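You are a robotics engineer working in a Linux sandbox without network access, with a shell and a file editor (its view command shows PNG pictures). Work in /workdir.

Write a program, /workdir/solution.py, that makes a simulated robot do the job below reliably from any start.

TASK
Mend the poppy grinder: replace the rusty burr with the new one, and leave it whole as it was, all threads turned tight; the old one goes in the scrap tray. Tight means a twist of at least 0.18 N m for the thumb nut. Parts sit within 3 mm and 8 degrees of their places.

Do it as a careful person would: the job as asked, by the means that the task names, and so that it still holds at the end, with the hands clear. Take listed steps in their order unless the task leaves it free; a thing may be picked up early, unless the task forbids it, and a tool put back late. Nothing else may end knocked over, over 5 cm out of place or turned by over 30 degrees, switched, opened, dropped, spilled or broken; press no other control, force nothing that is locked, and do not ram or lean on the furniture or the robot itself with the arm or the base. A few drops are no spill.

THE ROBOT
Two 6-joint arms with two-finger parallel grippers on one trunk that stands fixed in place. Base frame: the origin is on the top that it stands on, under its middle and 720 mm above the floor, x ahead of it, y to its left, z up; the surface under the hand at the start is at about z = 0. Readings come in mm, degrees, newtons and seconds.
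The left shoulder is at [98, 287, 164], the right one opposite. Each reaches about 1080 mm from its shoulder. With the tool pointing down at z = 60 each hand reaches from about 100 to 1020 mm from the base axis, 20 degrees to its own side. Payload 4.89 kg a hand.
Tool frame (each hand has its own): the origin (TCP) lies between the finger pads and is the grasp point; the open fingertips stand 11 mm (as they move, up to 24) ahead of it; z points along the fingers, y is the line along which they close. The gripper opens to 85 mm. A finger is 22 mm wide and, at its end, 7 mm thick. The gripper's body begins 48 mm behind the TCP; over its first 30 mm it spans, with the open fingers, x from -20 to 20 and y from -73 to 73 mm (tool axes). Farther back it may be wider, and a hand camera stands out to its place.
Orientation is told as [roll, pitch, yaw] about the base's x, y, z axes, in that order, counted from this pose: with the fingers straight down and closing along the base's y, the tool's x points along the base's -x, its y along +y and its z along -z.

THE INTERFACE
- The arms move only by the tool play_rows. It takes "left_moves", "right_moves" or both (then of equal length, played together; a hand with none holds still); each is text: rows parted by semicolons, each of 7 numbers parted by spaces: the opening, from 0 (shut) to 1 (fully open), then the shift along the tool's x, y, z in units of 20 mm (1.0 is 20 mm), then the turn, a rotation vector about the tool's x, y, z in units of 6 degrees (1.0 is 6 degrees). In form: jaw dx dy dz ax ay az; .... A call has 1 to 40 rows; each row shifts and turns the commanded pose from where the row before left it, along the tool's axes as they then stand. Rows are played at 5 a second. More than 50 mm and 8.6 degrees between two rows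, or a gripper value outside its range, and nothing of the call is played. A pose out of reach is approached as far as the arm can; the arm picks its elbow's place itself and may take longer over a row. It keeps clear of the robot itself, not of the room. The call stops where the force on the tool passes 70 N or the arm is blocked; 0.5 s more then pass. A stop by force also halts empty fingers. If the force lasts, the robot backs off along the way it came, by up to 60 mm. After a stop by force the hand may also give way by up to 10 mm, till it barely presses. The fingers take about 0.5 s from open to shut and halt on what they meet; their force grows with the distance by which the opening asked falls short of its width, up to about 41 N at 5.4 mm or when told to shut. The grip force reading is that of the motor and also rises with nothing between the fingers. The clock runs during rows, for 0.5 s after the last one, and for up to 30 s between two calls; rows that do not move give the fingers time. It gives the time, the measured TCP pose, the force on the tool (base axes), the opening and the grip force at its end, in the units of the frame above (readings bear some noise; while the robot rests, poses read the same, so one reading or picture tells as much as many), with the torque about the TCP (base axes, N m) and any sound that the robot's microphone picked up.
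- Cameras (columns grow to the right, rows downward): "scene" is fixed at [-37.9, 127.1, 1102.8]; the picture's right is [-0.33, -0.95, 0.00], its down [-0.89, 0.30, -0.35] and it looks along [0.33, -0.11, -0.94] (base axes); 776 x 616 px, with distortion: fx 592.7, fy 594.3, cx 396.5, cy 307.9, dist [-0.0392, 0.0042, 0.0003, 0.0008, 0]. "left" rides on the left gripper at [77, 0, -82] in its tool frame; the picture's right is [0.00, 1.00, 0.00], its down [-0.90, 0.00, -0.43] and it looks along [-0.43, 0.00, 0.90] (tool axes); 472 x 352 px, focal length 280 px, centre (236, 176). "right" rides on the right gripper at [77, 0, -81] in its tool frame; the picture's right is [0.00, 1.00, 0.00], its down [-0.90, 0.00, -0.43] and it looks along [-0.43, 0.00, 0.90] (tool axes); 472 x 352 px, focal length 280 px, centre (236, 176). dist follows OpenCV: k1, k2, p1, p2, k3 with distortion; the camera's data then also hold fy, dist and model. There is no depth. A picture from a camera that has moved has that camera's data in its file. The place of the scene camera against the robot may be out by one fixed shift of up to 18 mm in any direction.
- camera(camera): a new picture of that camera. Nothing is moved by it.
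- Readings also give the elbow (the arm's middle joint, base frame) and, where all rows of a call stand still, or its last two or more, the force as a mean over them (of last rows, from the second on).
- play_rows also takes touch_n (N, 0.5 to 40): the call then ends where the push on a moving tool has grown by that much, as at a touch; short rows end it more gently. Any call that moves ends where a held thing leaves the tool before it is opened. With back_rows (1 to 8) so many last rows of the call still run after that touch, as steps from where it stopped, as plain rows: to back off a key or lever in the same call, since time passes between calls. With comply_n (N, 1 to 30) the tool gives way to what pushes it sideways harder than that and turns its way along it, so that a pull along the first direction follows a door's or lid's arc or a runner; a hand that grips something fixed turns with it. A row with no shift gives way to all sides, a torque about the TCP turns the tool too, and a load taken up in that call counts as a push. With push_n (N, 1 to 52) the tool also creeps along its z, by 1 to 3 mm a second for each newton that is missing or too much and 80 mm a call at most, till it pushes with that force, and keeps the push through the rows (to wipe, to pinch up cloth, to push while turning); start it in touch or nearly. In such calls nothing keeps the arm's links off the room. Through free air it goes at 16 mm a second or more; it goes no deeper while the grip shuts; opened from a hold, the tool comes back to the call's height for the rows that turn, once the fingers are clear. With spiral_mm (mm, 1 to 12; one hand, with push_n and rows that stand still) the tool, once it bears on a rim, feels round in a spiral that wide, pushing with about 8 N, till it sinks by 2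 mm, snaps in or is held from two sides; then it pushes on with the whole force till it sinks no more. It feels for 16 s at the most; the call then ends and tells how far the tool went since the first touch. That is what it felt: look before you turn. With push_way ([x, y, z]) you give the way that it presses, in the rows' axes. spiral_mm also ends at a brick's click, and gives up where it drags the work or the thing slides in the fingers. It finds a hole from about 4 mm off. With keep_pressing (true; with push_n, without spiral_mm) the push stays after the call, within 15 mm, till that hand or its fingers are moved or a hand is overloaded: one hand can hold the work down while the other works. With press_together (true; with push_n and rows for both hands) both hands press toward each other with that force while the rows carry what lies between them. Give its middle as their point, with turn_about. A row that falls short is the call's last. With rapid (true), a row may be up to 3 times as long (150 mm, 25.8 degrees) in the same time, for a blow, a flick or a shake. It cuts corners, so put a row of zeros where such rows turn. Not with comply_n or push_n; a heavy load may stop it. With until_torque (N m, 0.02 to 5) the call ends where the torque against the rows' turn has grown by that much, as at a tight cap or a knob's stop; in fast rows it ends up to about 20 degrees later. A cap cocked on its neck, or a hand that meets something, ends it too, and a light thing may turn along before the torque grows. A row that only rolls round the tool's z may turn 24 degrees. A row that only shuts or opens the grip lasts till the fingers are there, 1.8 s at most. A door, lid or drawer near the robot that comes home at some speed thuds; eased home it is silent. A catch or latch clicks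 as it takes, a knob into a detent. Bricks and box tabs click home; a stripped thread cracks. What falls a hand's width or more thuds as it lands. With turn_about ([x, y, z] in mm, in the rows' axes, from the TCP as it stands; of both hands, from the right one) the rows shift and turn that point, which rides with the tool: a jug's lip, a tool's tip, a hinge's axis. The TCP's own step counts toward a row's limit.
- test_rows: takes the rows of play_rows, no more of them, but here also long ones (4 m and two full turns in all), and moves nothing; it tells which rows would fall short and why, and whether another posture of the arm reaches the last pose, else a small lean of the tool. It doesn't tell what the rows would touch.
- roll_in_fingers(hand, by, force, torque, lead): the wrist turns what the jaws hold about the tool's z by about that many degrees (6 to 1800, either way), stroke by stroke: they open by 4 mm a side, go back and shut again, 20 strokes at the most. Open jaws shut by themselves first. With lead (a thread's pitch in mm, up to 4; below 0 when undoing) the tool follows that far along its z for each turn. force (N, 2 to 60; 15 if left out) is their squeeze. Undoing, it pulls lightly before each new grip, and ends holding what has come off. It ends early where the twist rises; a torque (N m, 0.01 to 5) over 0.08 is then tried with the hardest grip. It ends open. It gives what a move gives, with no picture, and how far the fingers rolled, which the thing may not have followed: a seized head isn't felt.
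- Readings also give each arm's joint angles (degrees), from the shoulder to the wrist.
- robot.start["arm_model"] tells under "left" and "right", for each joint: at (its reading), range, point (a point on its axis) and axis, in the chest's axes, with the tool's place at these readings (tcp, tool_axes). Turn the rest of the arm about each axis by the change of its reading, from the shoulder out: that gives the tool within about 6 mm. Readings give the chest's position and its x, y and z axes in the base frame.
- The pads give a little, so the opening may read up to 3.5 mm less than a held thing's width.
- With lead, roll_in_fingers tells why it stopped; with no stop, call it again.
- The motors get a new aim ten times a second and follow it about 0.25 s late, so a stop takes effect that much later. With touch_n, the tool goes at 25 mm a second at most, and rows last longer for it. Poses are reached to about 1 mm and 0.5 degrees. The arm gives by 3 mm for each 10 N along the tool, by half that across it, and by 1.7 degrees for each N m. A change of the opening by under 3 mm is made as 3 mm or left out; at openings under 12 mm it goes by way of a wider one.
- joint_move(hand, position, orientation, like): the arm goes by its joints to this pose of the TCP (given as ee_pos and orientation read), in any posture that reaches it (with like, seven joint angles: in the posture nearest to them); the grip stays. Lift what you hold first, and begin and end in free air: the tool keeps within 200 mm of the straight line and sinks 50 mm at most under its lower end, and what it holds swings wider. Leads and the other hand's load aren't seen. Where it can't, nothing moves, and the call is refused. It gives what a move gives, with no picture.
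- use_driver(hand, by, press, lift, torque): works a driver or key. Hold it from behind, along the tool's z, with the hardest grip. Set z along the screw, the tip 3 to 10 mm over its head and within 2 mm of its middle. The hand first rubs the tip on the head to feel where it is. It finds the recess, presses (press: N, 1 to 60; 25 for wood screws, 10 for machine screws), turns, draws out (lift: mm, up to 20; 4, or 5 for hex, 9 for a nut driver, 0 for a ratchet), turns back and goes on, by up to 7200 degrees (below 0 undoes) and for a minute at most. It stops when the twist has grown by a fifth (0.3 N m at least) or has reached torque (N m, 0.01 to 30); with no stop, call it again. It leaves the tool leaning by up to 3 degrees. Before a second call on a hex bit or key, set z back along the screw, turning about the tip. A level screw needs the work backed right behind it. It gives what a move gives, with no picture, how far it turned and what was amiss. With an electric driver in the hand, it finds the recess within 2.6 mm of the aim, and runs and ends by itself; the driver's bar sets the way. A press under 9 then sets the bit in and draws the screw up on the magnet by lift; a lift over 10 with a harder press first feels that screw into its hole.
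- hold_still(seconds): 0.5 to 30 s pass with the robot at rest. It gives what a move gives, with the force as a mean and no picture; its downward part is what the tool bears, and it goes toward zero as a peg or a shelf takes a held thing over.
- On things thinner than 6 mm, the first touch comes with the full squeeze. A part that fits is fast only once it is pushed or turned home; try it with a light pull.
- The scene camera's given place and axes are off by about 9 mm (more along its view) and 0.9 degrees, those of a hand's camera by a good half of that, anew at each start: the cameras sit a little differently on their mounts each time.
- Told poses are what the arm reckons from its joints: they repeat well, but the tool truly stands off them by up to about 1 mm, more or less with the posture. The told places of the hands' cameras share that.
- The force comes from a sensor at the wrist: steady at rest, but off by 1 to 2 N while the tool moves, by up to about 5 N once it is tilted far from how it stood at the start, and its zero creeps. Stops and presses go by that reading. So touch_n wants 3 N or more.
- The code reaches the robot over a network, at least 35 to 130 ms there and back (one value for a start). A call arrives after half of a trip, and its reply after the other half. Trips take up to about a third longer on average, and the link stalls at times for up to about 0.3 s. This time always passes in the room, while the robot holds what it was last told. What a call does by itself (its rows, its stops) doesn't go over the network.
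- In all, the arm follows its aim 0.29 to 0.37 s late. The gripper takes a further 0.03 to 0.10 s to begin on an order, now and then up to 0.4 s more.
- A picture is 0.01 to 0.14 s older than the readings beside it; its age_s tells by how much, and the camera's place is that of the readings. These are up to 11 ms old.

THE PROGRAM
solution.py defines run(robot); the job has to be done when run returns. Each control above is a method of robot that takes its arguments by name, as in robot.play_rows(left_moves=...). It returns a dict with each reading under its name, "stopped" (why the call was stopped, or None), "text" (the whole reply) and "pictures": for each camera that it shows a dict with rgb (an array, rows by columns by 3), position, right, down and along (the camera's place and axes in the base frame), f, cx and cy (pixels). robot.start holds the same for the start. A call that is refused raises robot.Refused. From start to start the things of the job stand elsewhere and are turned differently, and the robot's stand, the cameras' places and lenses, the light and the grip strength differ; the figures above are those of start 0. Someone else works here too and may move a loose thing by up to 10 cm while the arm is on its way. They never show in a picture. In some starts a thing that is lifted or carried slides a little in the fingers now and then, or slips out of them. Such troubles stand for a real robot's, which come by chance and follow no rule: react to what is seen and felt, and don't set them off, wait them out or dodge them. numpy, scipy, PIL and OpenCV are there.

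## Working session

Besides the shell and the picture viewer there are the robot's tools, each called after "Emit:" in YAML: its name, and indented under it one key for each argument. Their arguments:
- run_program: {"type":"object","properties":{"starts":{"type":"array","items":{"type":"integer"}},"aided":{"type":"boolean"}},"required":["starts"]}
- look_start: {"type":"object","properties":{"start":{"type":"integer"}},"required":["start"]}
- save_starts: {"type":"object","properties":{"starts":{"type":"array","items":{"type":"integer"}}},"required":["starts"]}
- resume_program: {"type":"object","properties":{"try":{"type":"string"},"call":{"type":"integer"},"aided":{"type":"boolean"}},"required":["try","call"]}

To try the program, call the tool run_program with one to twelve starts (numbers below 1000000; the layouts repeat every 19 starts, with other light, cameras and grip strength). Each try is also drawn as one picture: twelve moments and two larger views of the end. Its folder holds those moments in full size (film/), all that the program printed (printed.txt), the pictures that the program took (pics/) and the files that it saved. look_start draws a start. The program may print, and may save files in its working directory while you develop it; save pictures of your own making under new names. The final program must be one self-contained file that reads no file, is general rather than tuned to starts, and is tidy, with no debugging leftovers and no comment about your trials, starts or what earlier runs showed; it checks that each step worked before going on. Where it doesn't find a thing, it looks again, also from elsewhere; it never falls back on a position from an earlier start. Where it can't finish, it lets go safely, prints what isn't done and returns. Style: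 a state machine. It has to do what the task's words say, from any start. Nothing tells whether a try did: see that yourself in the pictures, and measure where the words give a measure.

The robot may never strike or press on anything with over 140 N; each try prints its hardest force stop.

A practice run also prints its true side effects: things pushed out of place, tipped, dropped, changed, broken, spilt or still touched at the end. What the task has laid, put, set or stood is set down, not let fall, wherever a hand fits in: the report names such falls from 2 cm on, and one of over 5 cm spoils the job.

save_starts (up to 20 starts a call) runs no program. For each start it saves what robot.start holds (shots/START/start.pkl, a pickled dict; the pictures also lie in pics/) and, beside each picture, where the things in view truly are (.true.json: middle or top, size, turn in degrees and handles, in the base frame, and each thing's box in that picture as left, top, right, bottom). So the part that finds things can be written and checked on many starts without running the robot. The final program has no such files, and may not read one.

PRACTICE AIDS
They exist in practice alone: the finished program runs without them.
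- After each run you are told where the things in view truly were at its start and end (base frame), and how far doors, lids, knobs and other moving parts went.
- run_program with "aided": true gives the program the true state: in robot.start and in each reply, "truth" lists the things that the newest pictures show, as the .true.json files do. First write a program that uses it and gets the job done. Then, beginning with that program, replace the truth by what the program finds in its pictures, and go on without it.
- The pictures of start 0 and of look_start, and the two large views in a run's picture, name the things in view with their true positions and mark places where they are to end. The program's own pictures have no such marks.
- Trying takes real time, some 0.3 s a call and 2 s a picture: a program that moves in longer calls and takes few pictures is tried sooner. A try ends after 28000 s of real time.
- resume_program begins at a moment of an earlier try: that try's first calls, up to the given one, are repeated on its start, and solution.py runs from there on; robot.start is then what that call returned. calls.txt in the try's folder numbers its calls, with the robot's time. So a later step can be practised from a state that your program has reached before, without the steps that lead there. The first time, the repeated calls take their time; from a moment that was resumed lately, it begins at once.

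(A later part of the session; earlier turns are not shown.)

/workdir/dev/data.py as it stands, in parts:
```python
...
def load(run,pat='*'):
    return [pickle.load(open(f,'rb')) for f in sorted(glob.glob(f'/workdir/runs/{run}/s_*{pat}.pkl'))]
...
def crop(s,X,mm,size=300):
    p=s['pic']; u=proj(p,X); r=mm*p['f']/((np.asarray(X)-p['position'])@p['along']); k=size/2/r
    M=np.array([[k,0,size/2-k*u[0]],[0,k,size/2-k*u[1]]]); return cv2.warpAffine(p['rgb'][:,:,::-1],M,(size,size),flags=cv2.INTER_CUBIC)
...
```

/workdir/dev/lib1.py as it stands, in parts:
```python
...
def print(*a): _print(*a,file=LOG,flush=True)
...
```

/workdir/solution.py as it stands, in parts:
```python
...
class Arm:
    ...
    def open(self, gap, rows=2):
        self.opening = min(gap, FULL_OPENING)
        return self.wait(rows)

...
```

Emit:
run_program:
  starts: [7001,7002,7003,7004,7005,7006,7007,7008,7009,7010,7011,7012]
  aided: false

```text
start 7001: the program ran to its end; ended at 422 s after 214 calls; force stops 0; side effects: none; picture: runs/027_start7001/film.png
truly, at the start (base frame, mm): new burr middle [301.0, 231.0, 37.0], turned -73.0 degrees; poppy grinder crank middle [236.0, 21.0, 96.0], turned -84.0 degrees; thumb nut middle [231.0, 62.0, 110.0], turned -84.0 degrees; rusty burr middle [231.0, 62.0, 64.0], turned -84.0 degrees; scrap tray top [383.0, 235.0, 16.0], turned -84.0 degrees; scrap tray middle [383.0, 235.0, 23.0], turned -84.0 degrees; poppy grinder leaflet middle [580.0, -399.0, 133.0], turned -83.0 degrees; poppy grinder board middle [306.0, 70.0, 6.0], turned -84.0 degrees
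truly, at the end (base frame, mm): new burr middle [231.0, 62.0, 63.0], turned -24.0 degrees; poppy grinder crank middle [235.0, 21.0, 96.0], turned -85.0 degrees; thumb nut middle [231.0, 62.0, 110.0], turned -7.0 degrees; rusty burr middle [383.0, 234.0, 41.0], turned -90.0 degrees; scrap tray top [383.0, 235.0, 16.0], turned -84.0 degrees; poppy grinder middle [226.0, 61.0, 62.0], turned -84.0 degrees; poppy grinder board middle [305.0, 70.0, 6.0], turned -84.0 degrees; scrap tray middle [383.0, 235.0, 23.0], turned -84.0 degrees
MOUNT: stopped in row 6 (right hand): the held thing left the tool; the commanded pose is now the measured one
Done: the new burr is in, the thumb nut is tightened to 0.28 N m and the rusty burr is in the scrap tray.

start 7002: the program ran to its end; ended at 395 s after 186 calls; force stops 0; side effects: none; picture: runs/027_start7002/film.png
truly, at the start (base frame, mm): new burr middle [356.0, 327.0, 37.0], turned 142.0 degrees; poppy grinder crank middle [293.0, 114.0, 96.0], turned -90.0 degrees; thumb nut middle [293.0, 156.0, 110.0], turned -90.0 degrees; rusty burr middle [293.0, 156.0, 64.0], turned -90.0 degrees; scrap tray top [463.0, 311.0, 16.0], turned -90.0 degrees; poppy grinder middle [288.0, 156.0, 62.0], turned -90.0 degrees; poppy grinder board middle [368.0, 156.0, 6.0], turned -90.0 degrees; scrap tray middle [463.0, 311.0, 23.0], turned -90.0 degrees
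truly, at the end (base frame, mm): new burr middle [293.0, 156.0, 63.0], turned -91.0 degrees; poppy grinder crank middle [292.0, 115.0, 96.0], turned -93.0 degrees; thumb nut middle [293.0, 156.0, 110.0], turned -32.0 degrees; rusty burr middle [463.0, 309.0, 41.0], turned -90.0 degrees; scrap tray top [463.0, 311.0, 16.0], turned -90.0 degrees; poppy grinder middle [288.0, 156.0, 62.0], turned -90.0 degrees; poppy grinder board middle [368.0, 156.0, 6.0], turned -90.0 degrees; scrap tray middle [463.0, 311.0, 23.0], turned -90.0 degrees
Done: the new burr is in, the thumb nut is tightened to 0.28 N m and the rusty burr is in the scrap tray.

start 7003: the program ran to its end; ended at 385 s after 186 calls; force stops 0; side effects: none; picture: runs/027_start7003/film.png
truly, at the start (base frame, mm): new burr middle [231.0, 289.0, 37.0], turned 61.0 degrees; poppy grinder crank middle [288.0, 112.0, 96.0], turned -87.0 degrees; thumb nut middle [285.0, 154.0, 110.0], turned -87.0 degrees; rusty burr middle [285.0, 154.0, 64.0], turned -87.0 degrees; scrap tray top [403.0, 316.0, 16.0], turned -113.0 degrees; poppy grinder middle [280.0, 153.0, 62.0], turned -87.0 degrees; scrap tray middle [403.0, 316.0, 23.0], turned -113.0 degrees; poppy grinder board middle [360.0, 158.0, 6.0], turned -87.0 degrees
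truly, at the end (base frame, mm): new burr middle [286.0, 154.0, 63.0], turned 33.0 degrees; poppy grinder crank middle [287.0, 113.0, 96.0], turned -88.0 degrees; thumb nut middle [285.0, 154.0, 110.0], turned -39.0 degrees; rusty burr middle [403.0, 314.0, 41.0], turned -90.0 degrees; scrap tray top [403.0, 316.0, 16.0], turned -113.0 degrees; poppy grinder middle [280.0, 154.0, 62.0], turned -87.0 degrees; poppy grinder board middle [360.0, 158.0, 6.0], turned -87.0 degrees; scrap tray middle [403.0, 316.0, 23.0], turned -113.0 degrees
Done: the new burr is in, the thumb nut is tightened to 0.28 N m and the rusty burr is in the scrap tray.

start 7004: the program ran to its end; ended at 420 s after 203 calls; force stops 0; side effects: none; picture: runs/027_start7004/film.png
truly, at the start (base frame, mm): new burr middle [292.0, 236.0, 31.0], turned 4.0 degrees; poppy grinder crank middle [207.0, -38.0, 96.0], turned -94.0 degrees; thrust collar middle [210.0, 3.0, 95.0], turned -94.0 degrees; thumb nut middle [210.0, 3.0, 110.0], turned -94.0 degrees; rusty burr middle [210.0, 3.0, 64.0], turned -94.0 degrees; scrap tray top [391.0, 145.0, 16.0], turned -94.0 degrees; poppy grinder board middle [284.0, -2.0, 6.0], turned -94.0 degrees; scrap tray middle [391.0, 145.0, 23.0], turned -94.0 degrees; poppy grinder middle [205.0, 4.0, 62.0], turned -94.0 degrees
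truly, at the end (base frame, mm): new burr middle [209.0, 3.0, 63.0], turned 145.0 degrees; poppy grinder crank middle [205.0, -38.0, 96.0], turned -96.0 degrees; thrust collar middle [210.0, 3.0, 95.0], turned -32.0 degrees; thumb nut middle [209.0, 3.0, 110.0], turned 12.0 degrees; rusty burr middle [389.0, 144.0, 41.0], turned -90.0 degrees; scrap tray top [390.0, 145.0, 16.0], turned -94.0 degrees; poppy grinder middle [204.0, 3.0, 62.0], turned -94.0 degrees; poppy grinder board middle [284.0, -2.0, 6.0], turned -94.0 degrees; scrap tray middle [390.0, 145.0, 23.0], turned -94.0 degrees
Done: the new burr is in, the thumb nut is tightened to 0.28 N m and the rusty burr is in the scrap tray.

start 7005: the program ran to its end; ended at 403 s after 200 calls; force stops 0; side effects: none; picture: runs/027_start7005/film.png
truly, at the start (base frame, mm): new burr middle [226.0, 310.0, 37.0], turned -10.0 degrees; poppy grinder crank middle [212.0, 54.0, 96.0], turned -87.0 degrees; thrust collar middle [210.0, 96.0, 95.0], turned -87.0 degrees; thumb nut middle [210.0, 96.0, 110.0], turned -87.0 degrees; rusty burr middle [210.0, 96.0, 64.0], turned -87.0 degrees; scrap tray top [372.0, 259.0, 16.0], turned -87.0 degrees; poppy grinder board middle [285.0, 100.0, 6.0], turned -87.0 degrees; scrap tray middle [372.0, 259.0, 23.0], turned -87.0 degrees; poppy grinder middle [205.0, 96.0, 62.0], turned -87.0 degrees
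truly, at the end (base frame, mm): new burr middle [210.0, 96.0, 63.0], turned -87.0 degrees; poppy grinder crank middle [211.0, 55.0, 96.0], turned -88.0 degrees; thrust collar middle [210.0, 97.0, 95.0], turned -72.0 degrees; thumb nut middle [210.0, 96.0, 110.0], turned -28.0 degrees; rusty burr middle [372.0, 259.0, 41.0], turned -90.0 degrees; scrap tray top [372.0, 259.0, 16.0], turned -87.0 degrees; poppy grinder middle [205.0, 96.0, 62.0], turned -87.0 degrees; poppy grinder board middle [285.0, 100.0, 6.0], turned -87.0 degrees; scrap tray middle [372.0, 259.0, 23.0], turned -87.0 degrees
FETCH: the fingers missed the collar
Done: the new burr is in, the thumb nut is tightened to 0.28 N m and the rusty burr is in the scrap tray.

start 7006: the program ran to its end; ended at 628 s after 363 calls; force stops 0; side effects: none; picture: runs/027_start7006/film.png
truly, at the start (base frame, mm): new burr middle [132.0, 184.0, 37.0], turned -67.0 degrees; poppy grinder crank middle [157.0, -6.0, 96.0], turned -93.0 degrees; thrust collar middle [159.0, 36.0, 95.0], turned -93.0 degrees; thumb nut middle [159.0, 36.0, 110.0], turned -93.0 degrees; rusty burr middle [159.0, 36.0, 64.0], turned -93.0 degrees; scrap tray top [276.0, 249.0, 16.0], turned -14.0 degrees; scrap tray middle [276.0, 249.0, 23.0], turned -14.0 degrees; poppy grinder board middle [234.0, 32.0, 6.0], turned -93.0 degrees; poppy grinder middle [154.0, 36.0, 62.0], turned -93.0 degrees
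truly, at the end (base frame, mm): new burr middle [159.0, 36.0, 63.0], turned -153.0 degrees; poppy grinder crank middle [156.0, -6.0, 96.0], turned -94.0 degrees; thrust collar middle [159.0, 36.0, 95.0], turned -51.0 degrees; thumb nut middle [159.0, 36.0, 110.0], turned -2.0 degrees; rusty burr middle [273.0, 238.0, 41.0], turned -90.0 degrees; scrap tray top [277.0, 249.0, 16.0], turned -14.0 degrees; poppy grinder middle [154.0, 36.0, 62.0], turned -93.0 degrees; poppy grinder board middle [234.0, 32.0, 6.0], turned -93.0 degrees; scrap tray middle [277.0, 249.0, 23.0], turned -14.0 degrees
PUT_ASIDE: stopped in row 13 (right hand): the held thing left the tool; the commanded pose is now the measured one
PUT_ASIDE: stopped in row 5 (right hand): the held thing left the tool; the commanded pose is now the measured one
MOUNT: stopped in row 6 (right hand): the held thing left the tool; the commanded pose is now the measured one
FETCH: the fingers missed the crank
Done: the new burr is in, the thumb nut is tightened to 0.28 N m and the rusty burr is in the scrap tray.

start 7007: the program ran to its end; ended at 430 s after 215 calls; force stops 0; side effects: none; picture: runs/027_start7007/film.png
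truly, at the start (base frame, mm): new burr middle [285.0, 187.0, 37.0], turned -168.0 degrees; poppy grinder crank middle [265.0, 34.0, 96.0], turned -91.0 degrees; thumb nut middle [266.0, 75.0, 110.0], turned -91.0 degrees; rusty burr middle [266.0, 75.0, 64.0], turned -91.0 degrees; scrap tray top [437.0, 229.0, 16.0], turned -91.0 degrees; poppy grinder board middle [341.0, 75.0, 6.0], turned -91.0 degrees; poppy grinder middle [261.0, 75.0, 62.0], turned -91.0 degrees; scrap tray middle [437.0, 229.0, 23.0], turned -91.0 degrees
truly, at the end (base frame, mm): new burr middle [266.0, 76.0, 63.0], turned -91.0 degrees; poppy grinder crank middle [265.0, 34.0, 96.0], turned -92.0 degrees; thumb nut middle [266.0, 75.0, 110.0], turned -31.0 degrees; rusty burr middle [438.0, 228.0, 41.0], turned -90.0 degrees; scrap tray top [438.0, 229.0, 16.0], turned -91.0 degrees; poppy grinder middle [261.0, 75.0, 62.0], turned -91.0 degrees; poppy grinder board middle [341.0, 75.0, 6.0], turned -91.0 degrees; scrap tray middle [438.0, 229.0, 23.0], turned -91.0 degrees
FETCH: the fingers missed the crank
Done: the new burr is in, the thumb nut is tightened to 0.28 N m and the rusty burr is in the scrap tray.

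start 7008: the program ran to its end; ended at 390 s after 189 calls; force stops 0; side effects: none; picture: runs/027_start7008/film.png
truly, at the start (base frame, mm): new burr middle [217.0, 196.0, 37.0], turned -77.0 degrees; poppy grinder crank middle [223.0, -6.0, 96.0], turned -96.0 degrees; thrust collar middle [227.0, 36.0, 95.0], turned -96.0 degrees; thumb nut middle [227.0, 36.0, 110.0], turned -96.0 degrees; rusty burr middle [227.0, 36.0, 64.0], turned -96.0 degrees; scrap tray top [347.0, 234.0, 16.0], turned -149.0 degrees; poppy grinder board middle [302.0, 27.0, 6.0], turned -96.0 degrees; poppy grinder middle [222.0, 36.0, 62.0], turned -96.0 degrees; scrap tray middle [347.0, 234.0, 23.0], turned -149.0 degrees
truly, at the end (base frame, mm): new burr middle [227.0, 36.0, 63.0], turned -37.0 degrees; poppy grinder crank middle [222.0, -6.0, 96.0], turned -97.0 degrees; thrust collar middle [228.0, 36.0, 95.0], turned -31.0 degrees; thumb nut middle [227.0, 35.0, 110.0], turned -13.0 degrees; rusty burr middle [344.0, 224.0, 41.0], turned -90.0 degrees; scrap tray top [347.0, 233.0, 16.0], turned -149.0 degrees; poppy grinder middle [222.0, 36.0, 62.0], turned -96.0 degrees; poppy grinder board middle [302.0, 27.0, 6.0], turned -96.0 degrees; scrap tray middle [347.0, 233.0, 23.0], turned -149.0 degrees
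Done: the new burr is in, the thumb nut is tightened to 0.28 N m and the rusty burr is in the scrap tray.

start 7009: the program ran to its end; ended at 390 s after 186 calls; force stops 0; side effects: none; picture: runs/027_start7009/film.png
truly, at the start (base frame, mm): new burr middle [208.0, -65.0, 37.0], turned -105.0 degrees; poppy grinder crank middle [260.0, 20.0, 96.0], turned -96.0 degrees; thumb nut middle [264.0, 61.0, 110.0], turned -96.0 degrees; rusty burr middle [264.0, 61.0, 64.0], turned -96.0 degrees; scrap tray top [404.0, 265.0, 16.0], turned 114.0 degrees; scrap tray middle [404.0, 265.0, 23.0], turned 114.0 degrees; poppy grinder leaflet middle [480.0, -455.0, 133.0], turned -105.0 degrees
truly, at the end (base frame, mm): new burr middle [264.0, 62.0, 63.0], turned 23.0 degrees; poppy grinder crank middle [259.0, 21.0, 96.0], turned -97.0 degrees; thumb nut middle [264.0, 61.0, 110.0], turned -17.0 degrees; rusty burr middle [402.0, 256.0, 41.0], turned -90.0 degrees; scrap tray top [404.0, 264.0, 16.0], turned 114.0 degrees; poppy grinder middle [259.0, 62.0, 62.0], turned -96.0 degrees; poppy grinder board middle [339.0, 53.0, 6.0], turned -96.0 degrees; scrap tray middle [404.0, 264.0, 23.0], turned 114.0 degrees
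Done: the new burr is in, the thumb nut is tightened to 0.28 N m and the rusty burr is in the scrap tray.

start 7010: the program ran to its end; ended at 403 s after 198 calls; force stops 0; side effects: none; picture: runs/027_start7010/film.png
truly, at the start (base frame, mm): new burr middle [241.0, 217.0, 37.0], turned -170.0 degrees; poppy grinder crank middle [200.0, -11.0, 96.0], turned -85.0 degrees; thrust collar middle [197.0, 30.0, 95.0], turned -85.0 degrees; thumb nut middle [197.0, 30.0, 110.0], turned -85.0 degrees; rusty burr middle [197.0, 30.0, 64.0], turned -85.0 degrees; scrap tray top [327.0, 160.0, 16.0], turned -86.0 degrees; scrap tray middle [327.0, 160.0, 23.0], turned -86.0 degrees
truly, at the end (base frame, mm): new burr middle [197.0, 31.0, 63.0], turned -86.0 degrees; poppy grinder crank middle [199.0, -11.0, 96.0], turned -87.0 degrees; thrust collar middle [197.0, 31.0, 95.0], turned -71.0 degrees; thumb nut middle [197.0, 30.0, 110.0], turned -33.0 degrees; rusty burr middle [324.0, 158.0, 41.0], turned -90.0 degrees; scrap tray top [327.0, 160.0, 16.0], turned -86.0 degrees; poppy grinder middle [192.0, 30.0, 62.0], turned -86.0 degrees; poppy grinder board middle [272.0, 36.0, 6.0], turned -85.0 degrees; scrap tray middle [327.0, 160.0, 23.0], turned -86.0 degrees
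FETCH: the fingers missed the collar
Done: the new burr is in, the thumb nut is tightened to 0.28 N m and the rusty burr is in the scrap tray.

start 7011: the program ran to its end; ended at 416 s after 204 calls; force stops 0; side effects: none; picture: runs/027_start7011/film.png
truly, at the start (base frame, mm): new burr middle [327.0, 272.0, 31.0], turned -41.0 degrees; poppy grinder crank middle [237.0, -1.0, 96.0], turned -94.0 degrees; thumb nut middle [240.0, 40.0, 110.0], turned -94.0 degrees; rusty burr middle [240.0, 40.0, 64.0], turned -94.0 degrees; scrap tray top [406.0, 154.0, 16.0], turned 101.0 degrees; scrap tray middle [406.0, 154.0, 23.0], turned 101.0 degrees; poppy grinder board middle [314.0, 35.0, 6.0], turned -94.0 degrees; poppy grinder leaflet middle [483.0, -445.0, 133.0], turned -100.0 degrees; poppy grinder middle [235.0, 41.0, 62.0], turned -94.0 degrees
truly, at the end (base frame, mm): new burr middle [240.0, 40.0, 63.0], turned 26.0 degrees; poppy grinder crank middle [236.0, -1.0, 96.0], turned -95.0 degrees; thumb nut middle [240.0, 40.0, 110.0], turned -35.0 degrees; rusty burr middle [407.0, 154.0, 41.0], turned -90.0 degrees; scrap tray top [407.0, 154.0, 16.0], turned 101.0 degrees; poppy grinder middle [235.0, 40.0, 62.0], turned -94.0 degrees; poppy grinder board middle [314.0, 36.0, 6.0], turned -94.0 degrees; scrap tray middle [407.0, 154.0, 23.0], turned 101.0 degrees
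Done: the new burr is in, the thumb nut is tightened to 0.28 N m and the rusty burr is in the scrap tray.

start 7012: the program ran to its end; ended at 400 s after 184 calls; force stops 0; side effects: none; picture: runs/027_start7012/film.png
truly, at the start (base frame, mm): new burr middle [259.0, -15.0, 37.0], turned -25.0 degrees; poppy grinder crank middle [303.0, 54.0, 96.0], turned -97.0 degrees; thumb nut middle [308.0, 96.0, 110.0], turned -97.0 degrees; rusty burr middle [308.0, 96.0, 64.0], turned -97.0 degrees; scrap tray top [495.0, 230.0, 16.0], turned -97.0 degrees; poppy grinder board middle [382.0, 87.0, 6.0], turned -97.0 degrees; poppy grinder middle [303.0, 96.0, 62.0], turned -97.0 degrees; scrap tray middle [495.0, 230.0, 23.0], turned -97.0 degrees
truly, at the end (base frame, mm): new burr middle [308.0, 96.0, 63.0], turned 83.0 degrees; poppy grinder crank middle [302.0, 55.0, 96.0], turned -98.0 degrees; thumb nut middle [308.0, 96.0, 110.0], turned -80.0 degrees; rusty burr middle [495.0, 231.0, 41.0], turned -90.0 degrees; scrap tray top [495.0, 231.0, 16.0], turned -97.0 degrees; poppy grinder middle [303.0, 97.0, 62.0], turned -97.0 degrees; poppy grinder board middle [382.0, 88.0, 6.0], turned -97.0 degrees; scrap tray middle [495.0, 231.0, 23.0], turned -97.0 degrees
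Done: the new burr is in, the thumb nut is tightened to 0.28 N m and the rusty burr is in the scrap tray.
```

```bash
cd /workdir && ls runs/027_start7001 runs/027_start7001/film; ls runs/027_start7001/pics | tail -12; for s in 7005 7007 7010 7006 7001; do echo "== $s"; cat runs/027_start$s/printed.txt; done; sed -n 2060,2251p solution.py
```

```text
runs/027_start7001:
calls.txt
film
film.png
pics
printed.txt
solution.py

runs/027_start7001/film:
00_0s.png
01_18s.png
02_47s.png
03_76s.png
04_107s.png
05_130s.png
06_163s.png
07_192s.png
08_242s.png
09_286s.png
10_357s.png
11_422s.png
215_right.json
215_right.png
242_right.json
242_right.png
244_right.json
244_right.png
246_right.json
246_right.png
248_right.json
248_right.png
250_right.json
250_right.png
== 7005
FETCH: the fingers missed the collar
Done: the new burr is in, the thumb nut is tightened to 0.28 N m and the rusty burr is in the scrap tray.
== 7007
FETCH: the fingers missed the crank
Done: the new burr is in, the thumb nut is tightened to 0.28 N m and the rusty burr is in the scrap tray.
== 7010
FETCH: the fingers missed the collar
Done: the new burr is in, the thumb nut is tightened to 0.28 N m and the rusty burr is in the scrap tray.
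== 7006
PUT_ASIDE: stopped in row 13 (right hand): the held thing left the tool; the commanded pose is now the measured one
PUT_ASIDE: stopped in row 5 (right hand): the held thing left the tool; the commanded pose is now the measured one
MOUNT: stopped in row 6 (right hand): the held thing left the tool; the commanded pose is now the measured one
FETCH: the fingers missed the crank
Done: the new burr is in, the thumb nut is tightened to 0.28 N m and the rusty burr is in the scrap tray.
== 7001
MOUNT: stopped in row 6 (right hand): the held thing left the tool; the commanded pose is now the measured one
Done: the new burr is in, the thumb nut is tightened to 0.28 N m and the rusty burr is in the scrap tray.
        if not bench.on_board(floor, 30):
            floor += 8 * unit(at_height(bench.board((0, 75, 0)) - floor, 0))
        worker.set_down(plan_scrapping(self.arm, bench, worker.hold, worker.grasp, floor), floor[2])
        self.check_tray()
        return State.CHOOSE

    def check_tray(self):
        bench, worker = self.bench, self.worker
        view = worker.locate(bench.tray)
        if not worker.recognise(bench.old_burr, view, bench.tray.last_place):
            worker.measure(bench.old_burr)
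        self.scrapped = bench.is_scrapped()

    # Putting together

    def lined_up(self, z):
        """The hand's pose in which its load is over the post at this height, turned to fit."""
        bench, part, hold = self.bench, self.worker.load, self.worker.hold
        point = self.worker.over_post(z)
        if hold.tilt < 2.5:
            hold = standing(hold.p, hold.yaw)
        if part is bench.nut:
            yaw = self.arm.twisted(point, WRIST_RANGE - 1).yaw + hold.yaw
        else:
            yaw = self.crank_yaw + 180 + hold.yaw
        if part.period:
            flats = self.stack[0].pose.yaw if self.stack else self.crank_yaw
            yaw += wrap(flats - yaw, 60)
        return standing(point, yaw) @ hold.inverse()

    def mount(self):
        bench, worker, arm, part = self.bench, self.worker, self.arm, self.worker.load
        worker.travel(self.lined_up(POST_TOP + HEADROOM))
        worker.check_hold()
        if worker.hold.tilt > 9:
            raise Trouble(f"the {part.name} sits askew in the fingers")
        arm.go_exactly(self.lined_up(POST_TOP + 7), worker.hold.p)
        worker.slide_down_post(THREAD_START + 2 if part is bench.nut else 8.5)
        if part is bench.nut:
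            return State.START_THREAD
        error = wrap(self.crank_yaw - worker.load_pose.yaw)
        if part is bench.crank and abs(error) > 2:
            hub, play = worker.load_pose.p, math.copysign(CRANK_PLAY, error)
            arm.orbit(hub, error + play, 4).wait(1).orbit(hub, -play, 4).wait(1).play()
        worker.release()
        self.stack.append(part)
        seen = worker.see_on_post(part, self.crank_yaw)
        if seen and seen.p[2] > part.seat + 5:
            part.note(seen)
            self.amiss.add(part)
        else:
            part.note(standing(worker.over_post(part.seat), part.pose.yaw))
        return State.CHOOSE

    def start_thread(self):
        """Turn the nut in under a light push, till a pull shows that the thread has caught."""
        worker, arm, nut = self.worker, self.arm, self.bench.nut
        for _ in range(3):
            start, axis = arm.aim, worker.load_pose.p
            arm.rise(-1.5).orbit(axis, 4 - STROKE).play(until_torque=0.15)
            if worker.pull_is_resisted():
                worker.load = None
                nut.note(Pose(worker.over_post(nut.seat + THREAD_START - PITCH)))
                self.stack.append(nut)
                return State.SCREW_DOWN
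            arm.to(raised(start, 2)).play()
            arm.rise(-8, 2).play(touch_n=4)
            arm.wait(5).play(push_n=6, spiral_mm=3)
        raise Trouble("the thumb nut doesn't catch the thread")

    def screw_down(self):
        """Run the nut down till it meets the collar."""
        worker, arm, nut = self.worker, self.arm, self.bench.nut
        if not worker.grips(nut.width):
            worker.reach_for(nut, worker.nut_grasp(WRIST_RANGE))
        for _ in range(11):
            worker.regrip_nut(WRIST_RANGE)
            met = arm.roll(-STROKE).play(until_torque=0.12)
            turned = WRIST_RANGE - arm.twist(arm.hand)
            nut.note(Pose(worker.over_post(max(nut.seat, nut.pose.p[2] - PITCH * turned / 360))))
            if met and nut.pose.p[2] < nut.seat + 2.5:
                return State.TIGHTEN
            if met and turned < 45:
                break
        self.amiss.add(nut)
        raise Trouble("the thumb nut doesn't run down its thread")

    def tighten(self):
        """Turn the nut on till the wrist feels the twist that is aimed at."""
        arm, grasp = self.arm, self.worker.nut_grasp(100)
        arm.open(grasp.width + 14, 1).to(grasp.hand).wait(1).play()
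        if not arm.twist_tight(TORQUE, PITCH):
            raise Trouble("the thumb nut isn't tight yet")
        arm.open(grasp.width + CLEARANCE).rise(35, 12).play()
        self.tight = True
        return State.CHOOSE

    def inspect(self):
        """Look the finished work over; what is wrong is done again."""
        bench, worker = self.bench, self.worker
        self.follow_grinder()
        crank, nut = (worker.see_on_post(part, self.crank_yaw) for part in (bench.crank, bench.nut))
        if nut is None or abs(nut.p[2] - bench.nut.seat) > 2.8:
            self.amiss.add(bench.nut)
        if crank and abs(wrap(crank.yaw - self.crank_yaw)) > 6.5:
            self.amiss.add(bench.crank)
        self.check_tray()
        if self.amiss or not self.scrapped:
            raise Trouble("the work doesn't pass")
        self.withdraw()
        print(f"Done: the new burr is in, the thumb nut is tightened to {TORQUE} N m"
              " and the rusty burr is in the scrap tray.")
        return State.END

    # When things go wrong

    def recover(self):
        """Get clear, with the load if that is still held and comes freely."""
        worker, arm = self.worker, self.arm
        self.post_in_doubt |= self.near_post()
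        if worker.load and worker.grips(worker.grasp.width):
            way = POST_TOP + HEADROOM - worker.load_pose.p[2] if self.near_post() else 25
            if not arm.rise(max(way, 5), 5).play(touch_n=20):
                return State.PUT_ASIDE
        if worker.load:
            worker.load.last_place = at_height(worker.load.middle(worker.load_pose), 30)
            worker.load, self.post_in_doubt = None, True
        arm.open(max(arm.gap + CLEARANCE, 45)).rise(max(5, min(70, 180 - arm.aim.p[2])), 15).play()
        return State.CHOOSE

    def take_stock(self):
        """See where the grinder stands, and what has become of the part last worked on."""
        part = self.part
        self.follow_grinder()
        if part not in self.strays and (part.pose is None or part in self.stack):
            seen = self.worker.see_on_post(part, self.crank_yaw)
            if seen is None:
                self.find_dropped(part)
            else:
                part.note(seen)
                if part not in self.stack:
                    self.stack.append(part)
                    self.amiss.add(part)
        self.post_in_doubt = False
        return State.CHOOSE

    def find_dropped(self, part):
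        """Find a part that has fallen, and what it may have knocked against."""
        bench, worker = self.bench, self.worker
        self.stack = all_but(self.stack, part)
        self.amiss.discard(part)
        self.fetch_first(part)
        part.pose = None
        worker.measure(part)
        for thing in all_but(bench.things, part, *self.stack):
            reach = 90 + thing.shape.size
            if thing.pose is not None and apart(thing.last_place, part.last_place) < reach:
                worker.locate(thing)

    def follow_grinder(self):
        shift = self.worker.find_grinder_again()
        for part in self.stack:
            part.note(shift @ part.pose)

    def near_post(self):
        return self.crank_turn is not None and apart(self.arm.hand.p, self.bench.grinder.p) < 60

    def withdraw(self):
        """Leave the hand open, high over the board."""
        place = self.bench.board((0, 75, 280))
        self.worker.travel(self.arm.twisted(place, 0), FULL_OPENING)

    def give_up(self):
        """Set down what is held, get clear, and tell what isn't done."""
        bench, worker, arm = self.bench, self.worker, self.arm
        with suppress(Trouble, Stuck, *MISHAPS):
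            if worker.load:
                worker.park()
        with suppress(Trouble):
            if worker.load:
                arm.rise(-arm.aim.p[2], 5).play(touch_n=5)
            arm.open(arm.gap + CLEARANCE).rise(max(5, 220 - arm.aim.p[2]), 15).play()
        undone = [f"the {part.name} is not in its place" for part in self.wanted
                  if part not in self.stack or part in self.amiss or bench.old_burr in self.stack]
        undone += ["the thumb nut is not tightened"] * (not self.tight)
        undone += ["the rusty burr is not in the scrap tray"] * (not self.scrapped)
        print("Not done: " + "; ".join(undone or ["the last check"]) + ".")
        return State.END


def run(robot):
    Job(robot).run()
```

```bash
cd /workdir && python - <<'E'
import glob
from PIL import Image, ImageDraw
tiles=[]
for s in range(7001,7013):
    ps=sorted(glob.glob(f'runs/027_start{s}/pics/*right.png'))
    im=Image.open(ps[-1]).convert('RGB')
    ImageDraw.Draw(im).text((5,5),f'{s} {ps[-1].split("/")[-1]}',fill=(255,0,0))
    tiles.append(im)
W,H=tiles[0].size
sheet=Image.new('RGB',(W*4,H*3))
for i,t in enumerate(tiles): sheet.paste(t,((i%4)*W,(i//4)*H))
sheet.save('tmp/end_027.png')
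E
grep -n "missed" solution.py
```

```text
1743:            raise Trouble(f"the fingers missed the {part.name}")
1810:            raise Trouble("the fingers missed the thumb nut")
```

View /workdir/tmp/end_027.png

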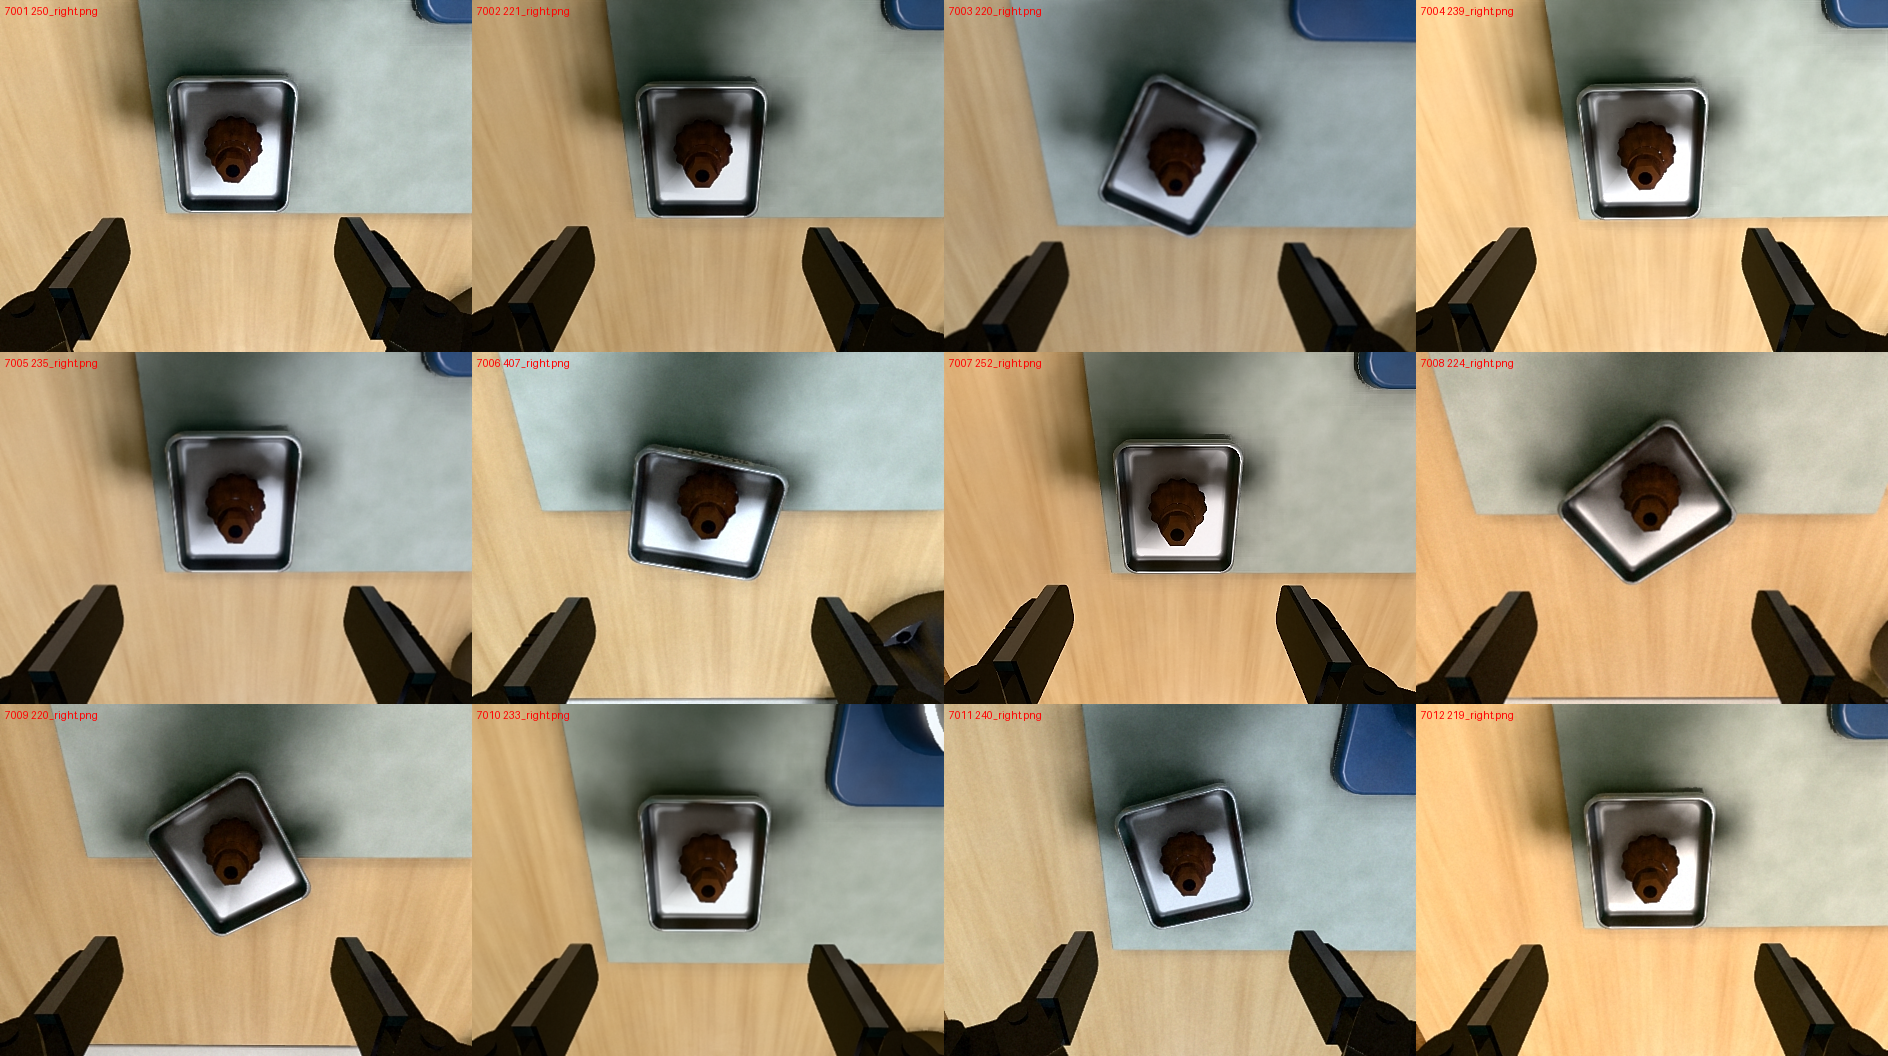

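```bash
cd /workdir && python - <<'E'
import glob, json, numpy as np
from PIL import Image, ImageDraw
posts={7001:(231,62),7002:(293,156),7003:(285,154),7004:(209,3),7005:(210,96),7006:(159,36),7007:(266,75),7008:(227,36),7009:(264,61),7010:(197,30),7011:(240,40),7012:(308,96)}
tiles=[]
for s,(x,y) in posts.items():
    ps=sorted(glob.glob(f'runs/027_start{s}/pics/*right.png'))
    p=ps[-2]
    c=json.load(open(p[:-4]+'.json'))
    d=np.array([x,y,100.])-np.array(c['position'])
    z=d@np.array(c['along']); u=c['cx']+c['f']*(d@np.array(c['right']))/z; v=c['cy']+c['f']*(d@np.array(c['down']))/z
    im=Image.open(p).convert('RGB').crop((int(u-60),int(v-60),int(u+60),int(v+60))).resize((400,400),Image.LANCZOS)
    ImageDraw.Draw(im).text((5,5),f'{s} {p.split("/")[-1]}',fill=(255,0,0))
    tiles.append(im)
sheet=Image.new('RGB',(1600,1200))
for i,t in enumerate(tiles): sheet.paste(t,((i%4)*400,(i//4)*400))
sheet.save('tmp/end_027b.png')
E
sed -n 1700,1765p solution.py; grep -n "def fetch" -A32 solution.py | head -80; head -5 runs/027_start7005/calls.txt | cut -c1-250
```

```text
        views = [self.view_post(last.yaw + turn, 200) for turn in (90, 180)]
        found = bench.spot_grinder(bench.body, views, last.p, 110, last.yaw + np.arange(-40, 41, 8))
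        if not credible(found):
            raise Trouble("the grinder is not where it was")
        if apart(found.pose.p, last.p) > 1.2 or abs(wrap(found.pose.yaw - last.yaw)) > 1.5:
            bench.grinder = standing(at_height(found.pose.p, 0), found.pose.yaw)
        return bench.grinder @ last.inverse()

    def see_on_post(self, part, yaw):
        """The part's pose if it is seen on the post, else None. yaw is the crank's."""
        for turn in (180, 100):
            found = self.bench.spot_on_post(part, self.view_post(yaw + turn), yaw)
            if credible(found):
                return found.pose
        return None

    # Gripping and carrying

    def grips(self, width):
        return abs(self.arm.gap - width) < 2.2

    def reach_for(self, part, grasp):
        """Bring the open fingers down round the part."""
        arm, beside = self.arm, Pose(grasp.aside) @ grasp.hand
        self.travel(raised(beside, 35), grasp.width + grasp.spare)
        arm.go_exactly(raised(beside, 30))
        arm.rise(-30, 5)
        if grasp.aside.any():
            arm.shift(-grasp.aside, 5)
        if arm.wait(1).play(touch_n=7):
            raise Trouble(f"the fingers met something on their way to the {part.name}")

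    def grip(self, part, grasp):
        arm = self.arm
        self.bench.misses.append(grasp.hand)
        self.reach_for(part, grasp)
        arm.close().play()
        if part.period == 60 and 1.2 < arm.gap - grasp.width < 3.5 and grasp.width == part.width:
            onto_flats = -math.copysign(25, arm.twist(arm.aim))
            arm.open(grasp.width + 10, 1).roll(onto_flats).close().play()
        if grasp.cost >= DETOUR and abs(arm.gap - grasp.width) < 4:
            grasp = grasp._replace(width=arm.gap)
        if not self.grips(grasp.width):
            raise Trouble(f"the fingers missed the {part.name}")
        self.bench.misses.clear()
        self.take(part, grasp)

    def take(self, part, grasp):
        self.load, self.grasp, self.hold = part, grasp, grasp.hand.inverse() @ part.pose
        part.pose = None

    def check_hold(self):
        """Make sure that the load is still there, and see how it now sits between the pads."""
        if not self.grips(self.grasp.width):
            raise Trouble(f"the {self.load.name} has slipped")
        found = self.bench.spot_in_hand(self.load, self.look(), self.hold)
        if found.support.edges > 0.4:
            self.hold = self.arm.hand.inverse() @ found.pose

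    def release(self):
        part, self.load = self.load, None
        part.note(self.load_pose)
        self.arm.open(self.grasp.width + CLEARANCE).rise(35, 12).play()

    def set_down(self, hand, ground):
        """Lower the load from over this pose till it stands on the ground there, and let go."""
2013:    def fetch(self):
2014-        bench, worker, part = self.bench, self.worker, self.part
2015-        worker.measure(part)
2016-        grasp = plan_grasp(self.arm, bench, part, part.pose)
2017-        if grasp is None and part is bench.old_burr and bench.is_scrapped():
2018-            self.strays, self.scrapped = all_but(self.strays, part), True
2019-            return State.CHOOSE
2020-        self.crank_in_way = bench.under_crank(part) or (
2021-            grasp is None and bench.crank in self.stack and bench.from_post(part.pose.p) < 170)
2022-        if self.crank_in_way:
2023-            self.fetch_first(part)
2024-            return State.CHOOSE
2025-        if grasp is None:
2026-            self.fetch_first(part, *self.neighbours(part)[:1])
2027-            raise Trouble(f"there is no way to grip the {part.name} where it lies")
2028-        way_out = bench.way_out(part, part.pose)
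2029-        worker.grip(part, grasp)
2030-        self.strays = all_but(self.strays, part)
2031-        self.arm.rise(10, 5).shift(way_out, 8).rise(5).wait(1).play()
2032-        worker.check_hold()
2033-        return State.CHOOSE
2034-
2035:    def fetch_first(self, *parts):
2036-        self.strays = [*all_but(self.strays, *parts), *parts]
2037-
2038-    def neighbours(self, part):
2039-        """The loose parts that may keep the fingers from this one, the nearest first."""
2040-        def gap(other):
2041-            sizes = other.shape.size + part.shape.size
2042-            return apart(other.last_place, part.last_place) - sizes / 2
2043-
2044-        parts = self.wanted if self.scrapped else [*self.wanted, self.bench.old_burr]
2045-        loose = [other for other in all_but(parts, part, *self.stack) if other.pose is not None]
2046-        return sorted((other for other in loose if gap(other) < 50), key=gap)
2047-
2048-    def put_aside(self):
2049-        worker, part = self.worker, self.worker.load
2050-        worker.park()
2051-        view = worker.look_closely(part, part.last_place, self.arm.aim.yaw)
2052-        if not worker.recognise(part, view, part.last_place):
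2053-            worker.measure(part)
2054-        return State.CHOOSE
2055-
2056-    def scrap(self):
2057-        bench, worker = self.bench, self.worker
2058-        worker.locate(bench.tray)
2059-        floor = bench.tray.pose((0, 0, TRAY_FLOOR))
2060-        if not bench.on_board(floor, 30):
2061-            floor += 8 * unit(at_height(bench.board((0, 75, 0)) - floor, 0))
2062-        worker.set_down(plan_scrapping(self.arm, bench, worker.hold, worker.grasp, floor), floor[2])
2063-        self.check_tray()
2064-        return State.CHOOSE
2065-
2066-    def check_tray(self):
2067-        bench, worker = self.bench, self.worker
1 6.4 s play_rows
2 8.9 s play_rows
3 9.2 s camera
4 12.2 s play_rows
5 12.3 s camera
```

View /workdir/tmp/end_027b.png

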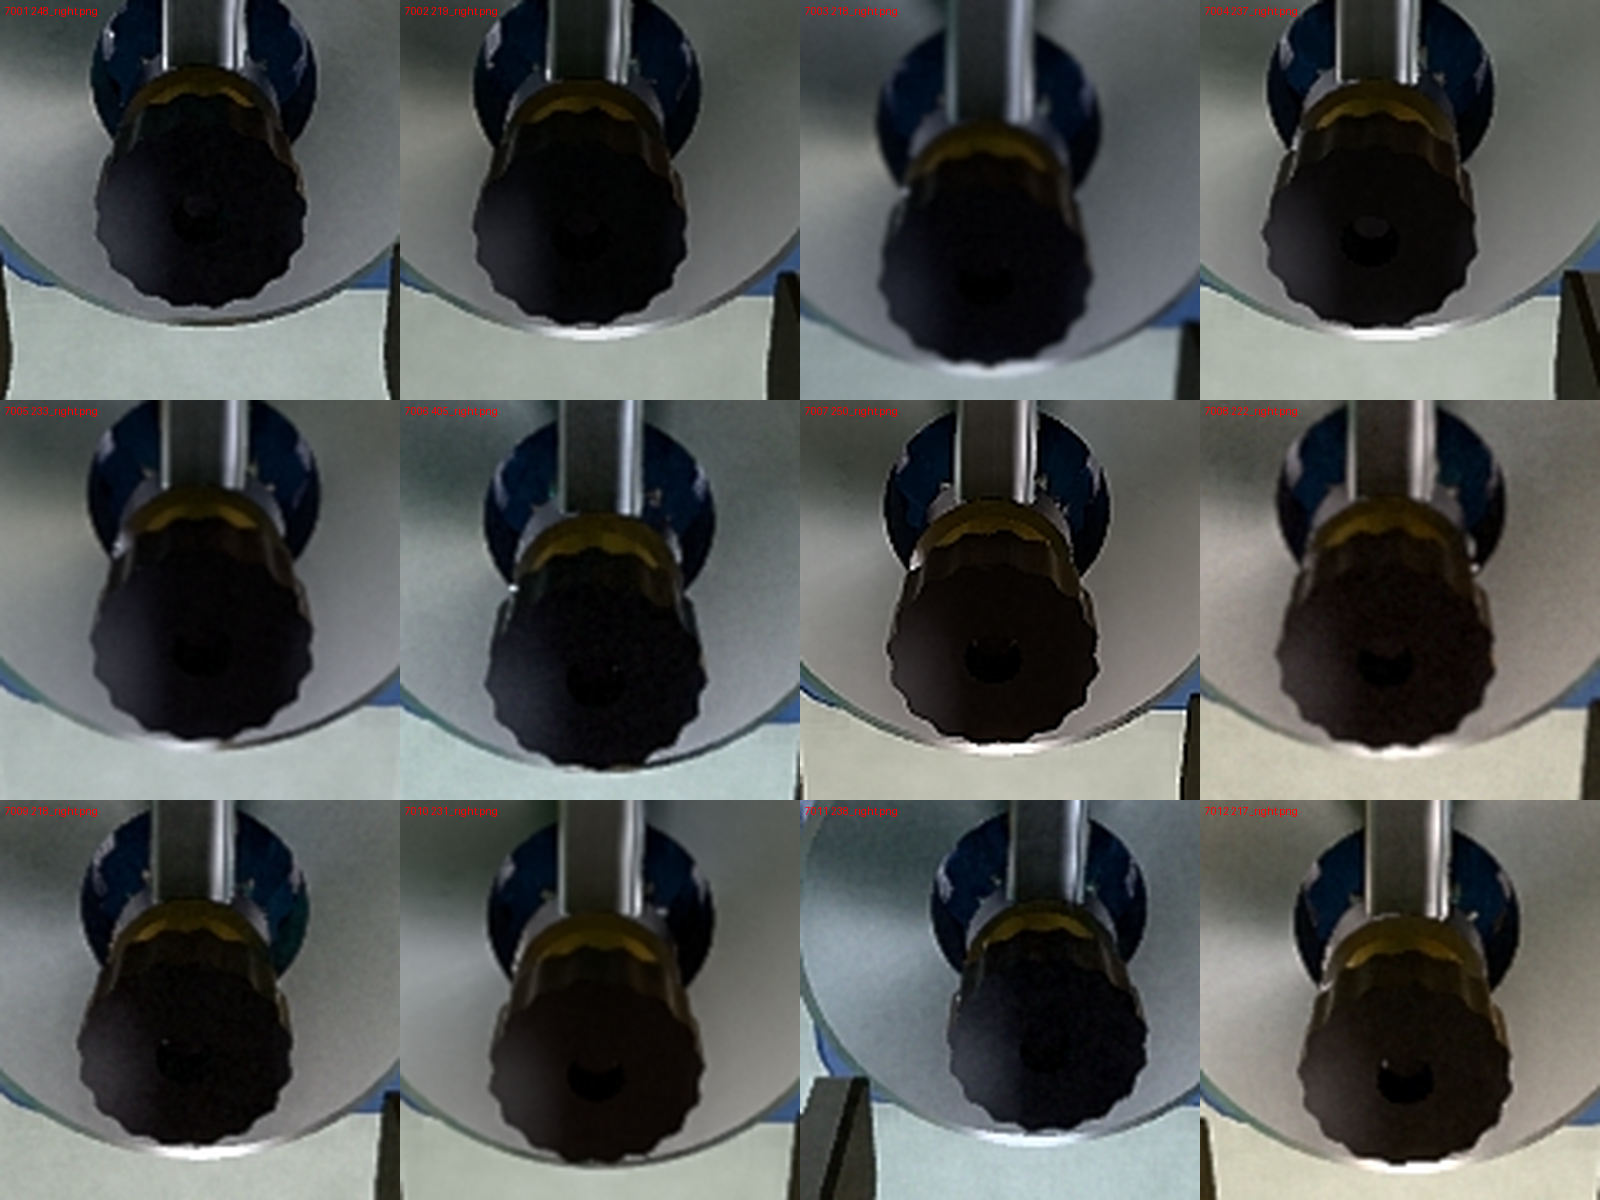

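View /workdir/runs/027_start7006/film.png

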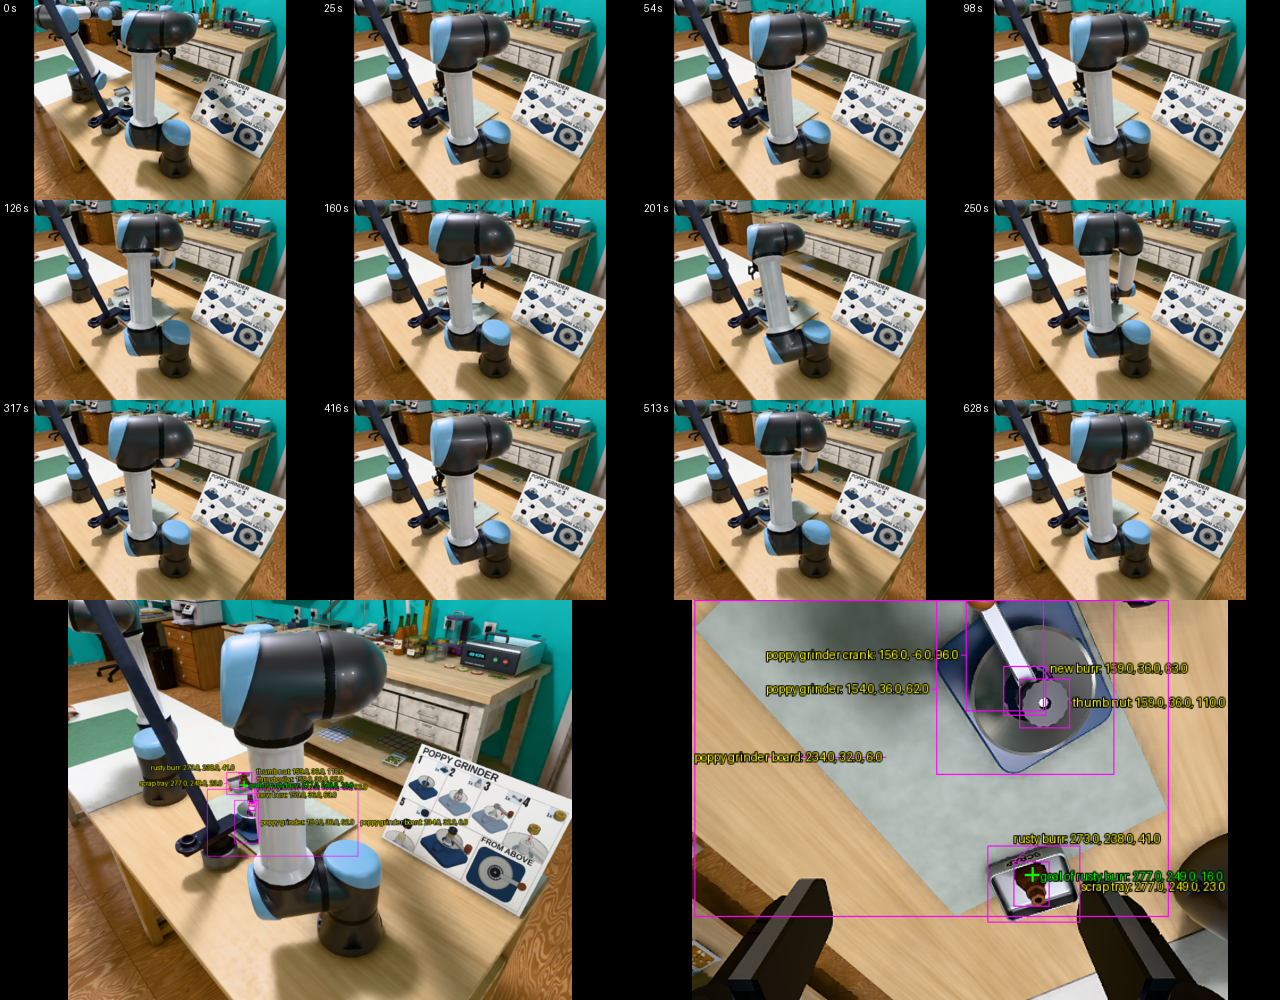

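```bash
cd /workdir && python - <<'E'
import glob
from PIL import Image, ImageDraw
rows=[]
for s,a,b in ((7005,-20,-8),(7010,-20,-8),(7007,-32,-14)):
    ps=sorted(glob.glob(f'runs/027_start{s}/pics/*right.png'))
    print(s,len(ps))
    for p in ps[a:b]:
        im=Image.open(p).convert('RGB').resize((314,234))
        ImageDraw.Draw(im).text((5,5),f'{s} {p.split("/")[-1]}',fill=(255,0,0))
        rows.append(im)
n=(len(rows)+5)//6
sheet=Image.new('RGB',(314*6,234*n))
for i,t in enumerate(rows): sheet.paste(t,((i%6)*314,(i//6)*234))
sheet.save('tmp/miss_027.png')
ps=sorted(glob.glob('runs/027_start7006/pics/*right.png')); print(len(ps))
rows=[]
for p in ps[-50:-8]:
    im=Image.open(p).convert('RGB').resize((314,234))
    ImageDraw.Draw(im).text((5,5),f'{p.split("/")[-1]}',fill=(255,0,0))
    rows.append(im)
n=(len(rows)+5)//6
sheet=Image.new('RGB',(314*6,234*n))
for i,t in enumerate(rows): sheet.paste(t,((i%6)*314,(i//6)*234))
sheet.save('tmp/miss_027b.png')
E
```

```text
7005 50
7010 50
7007 55
108
```

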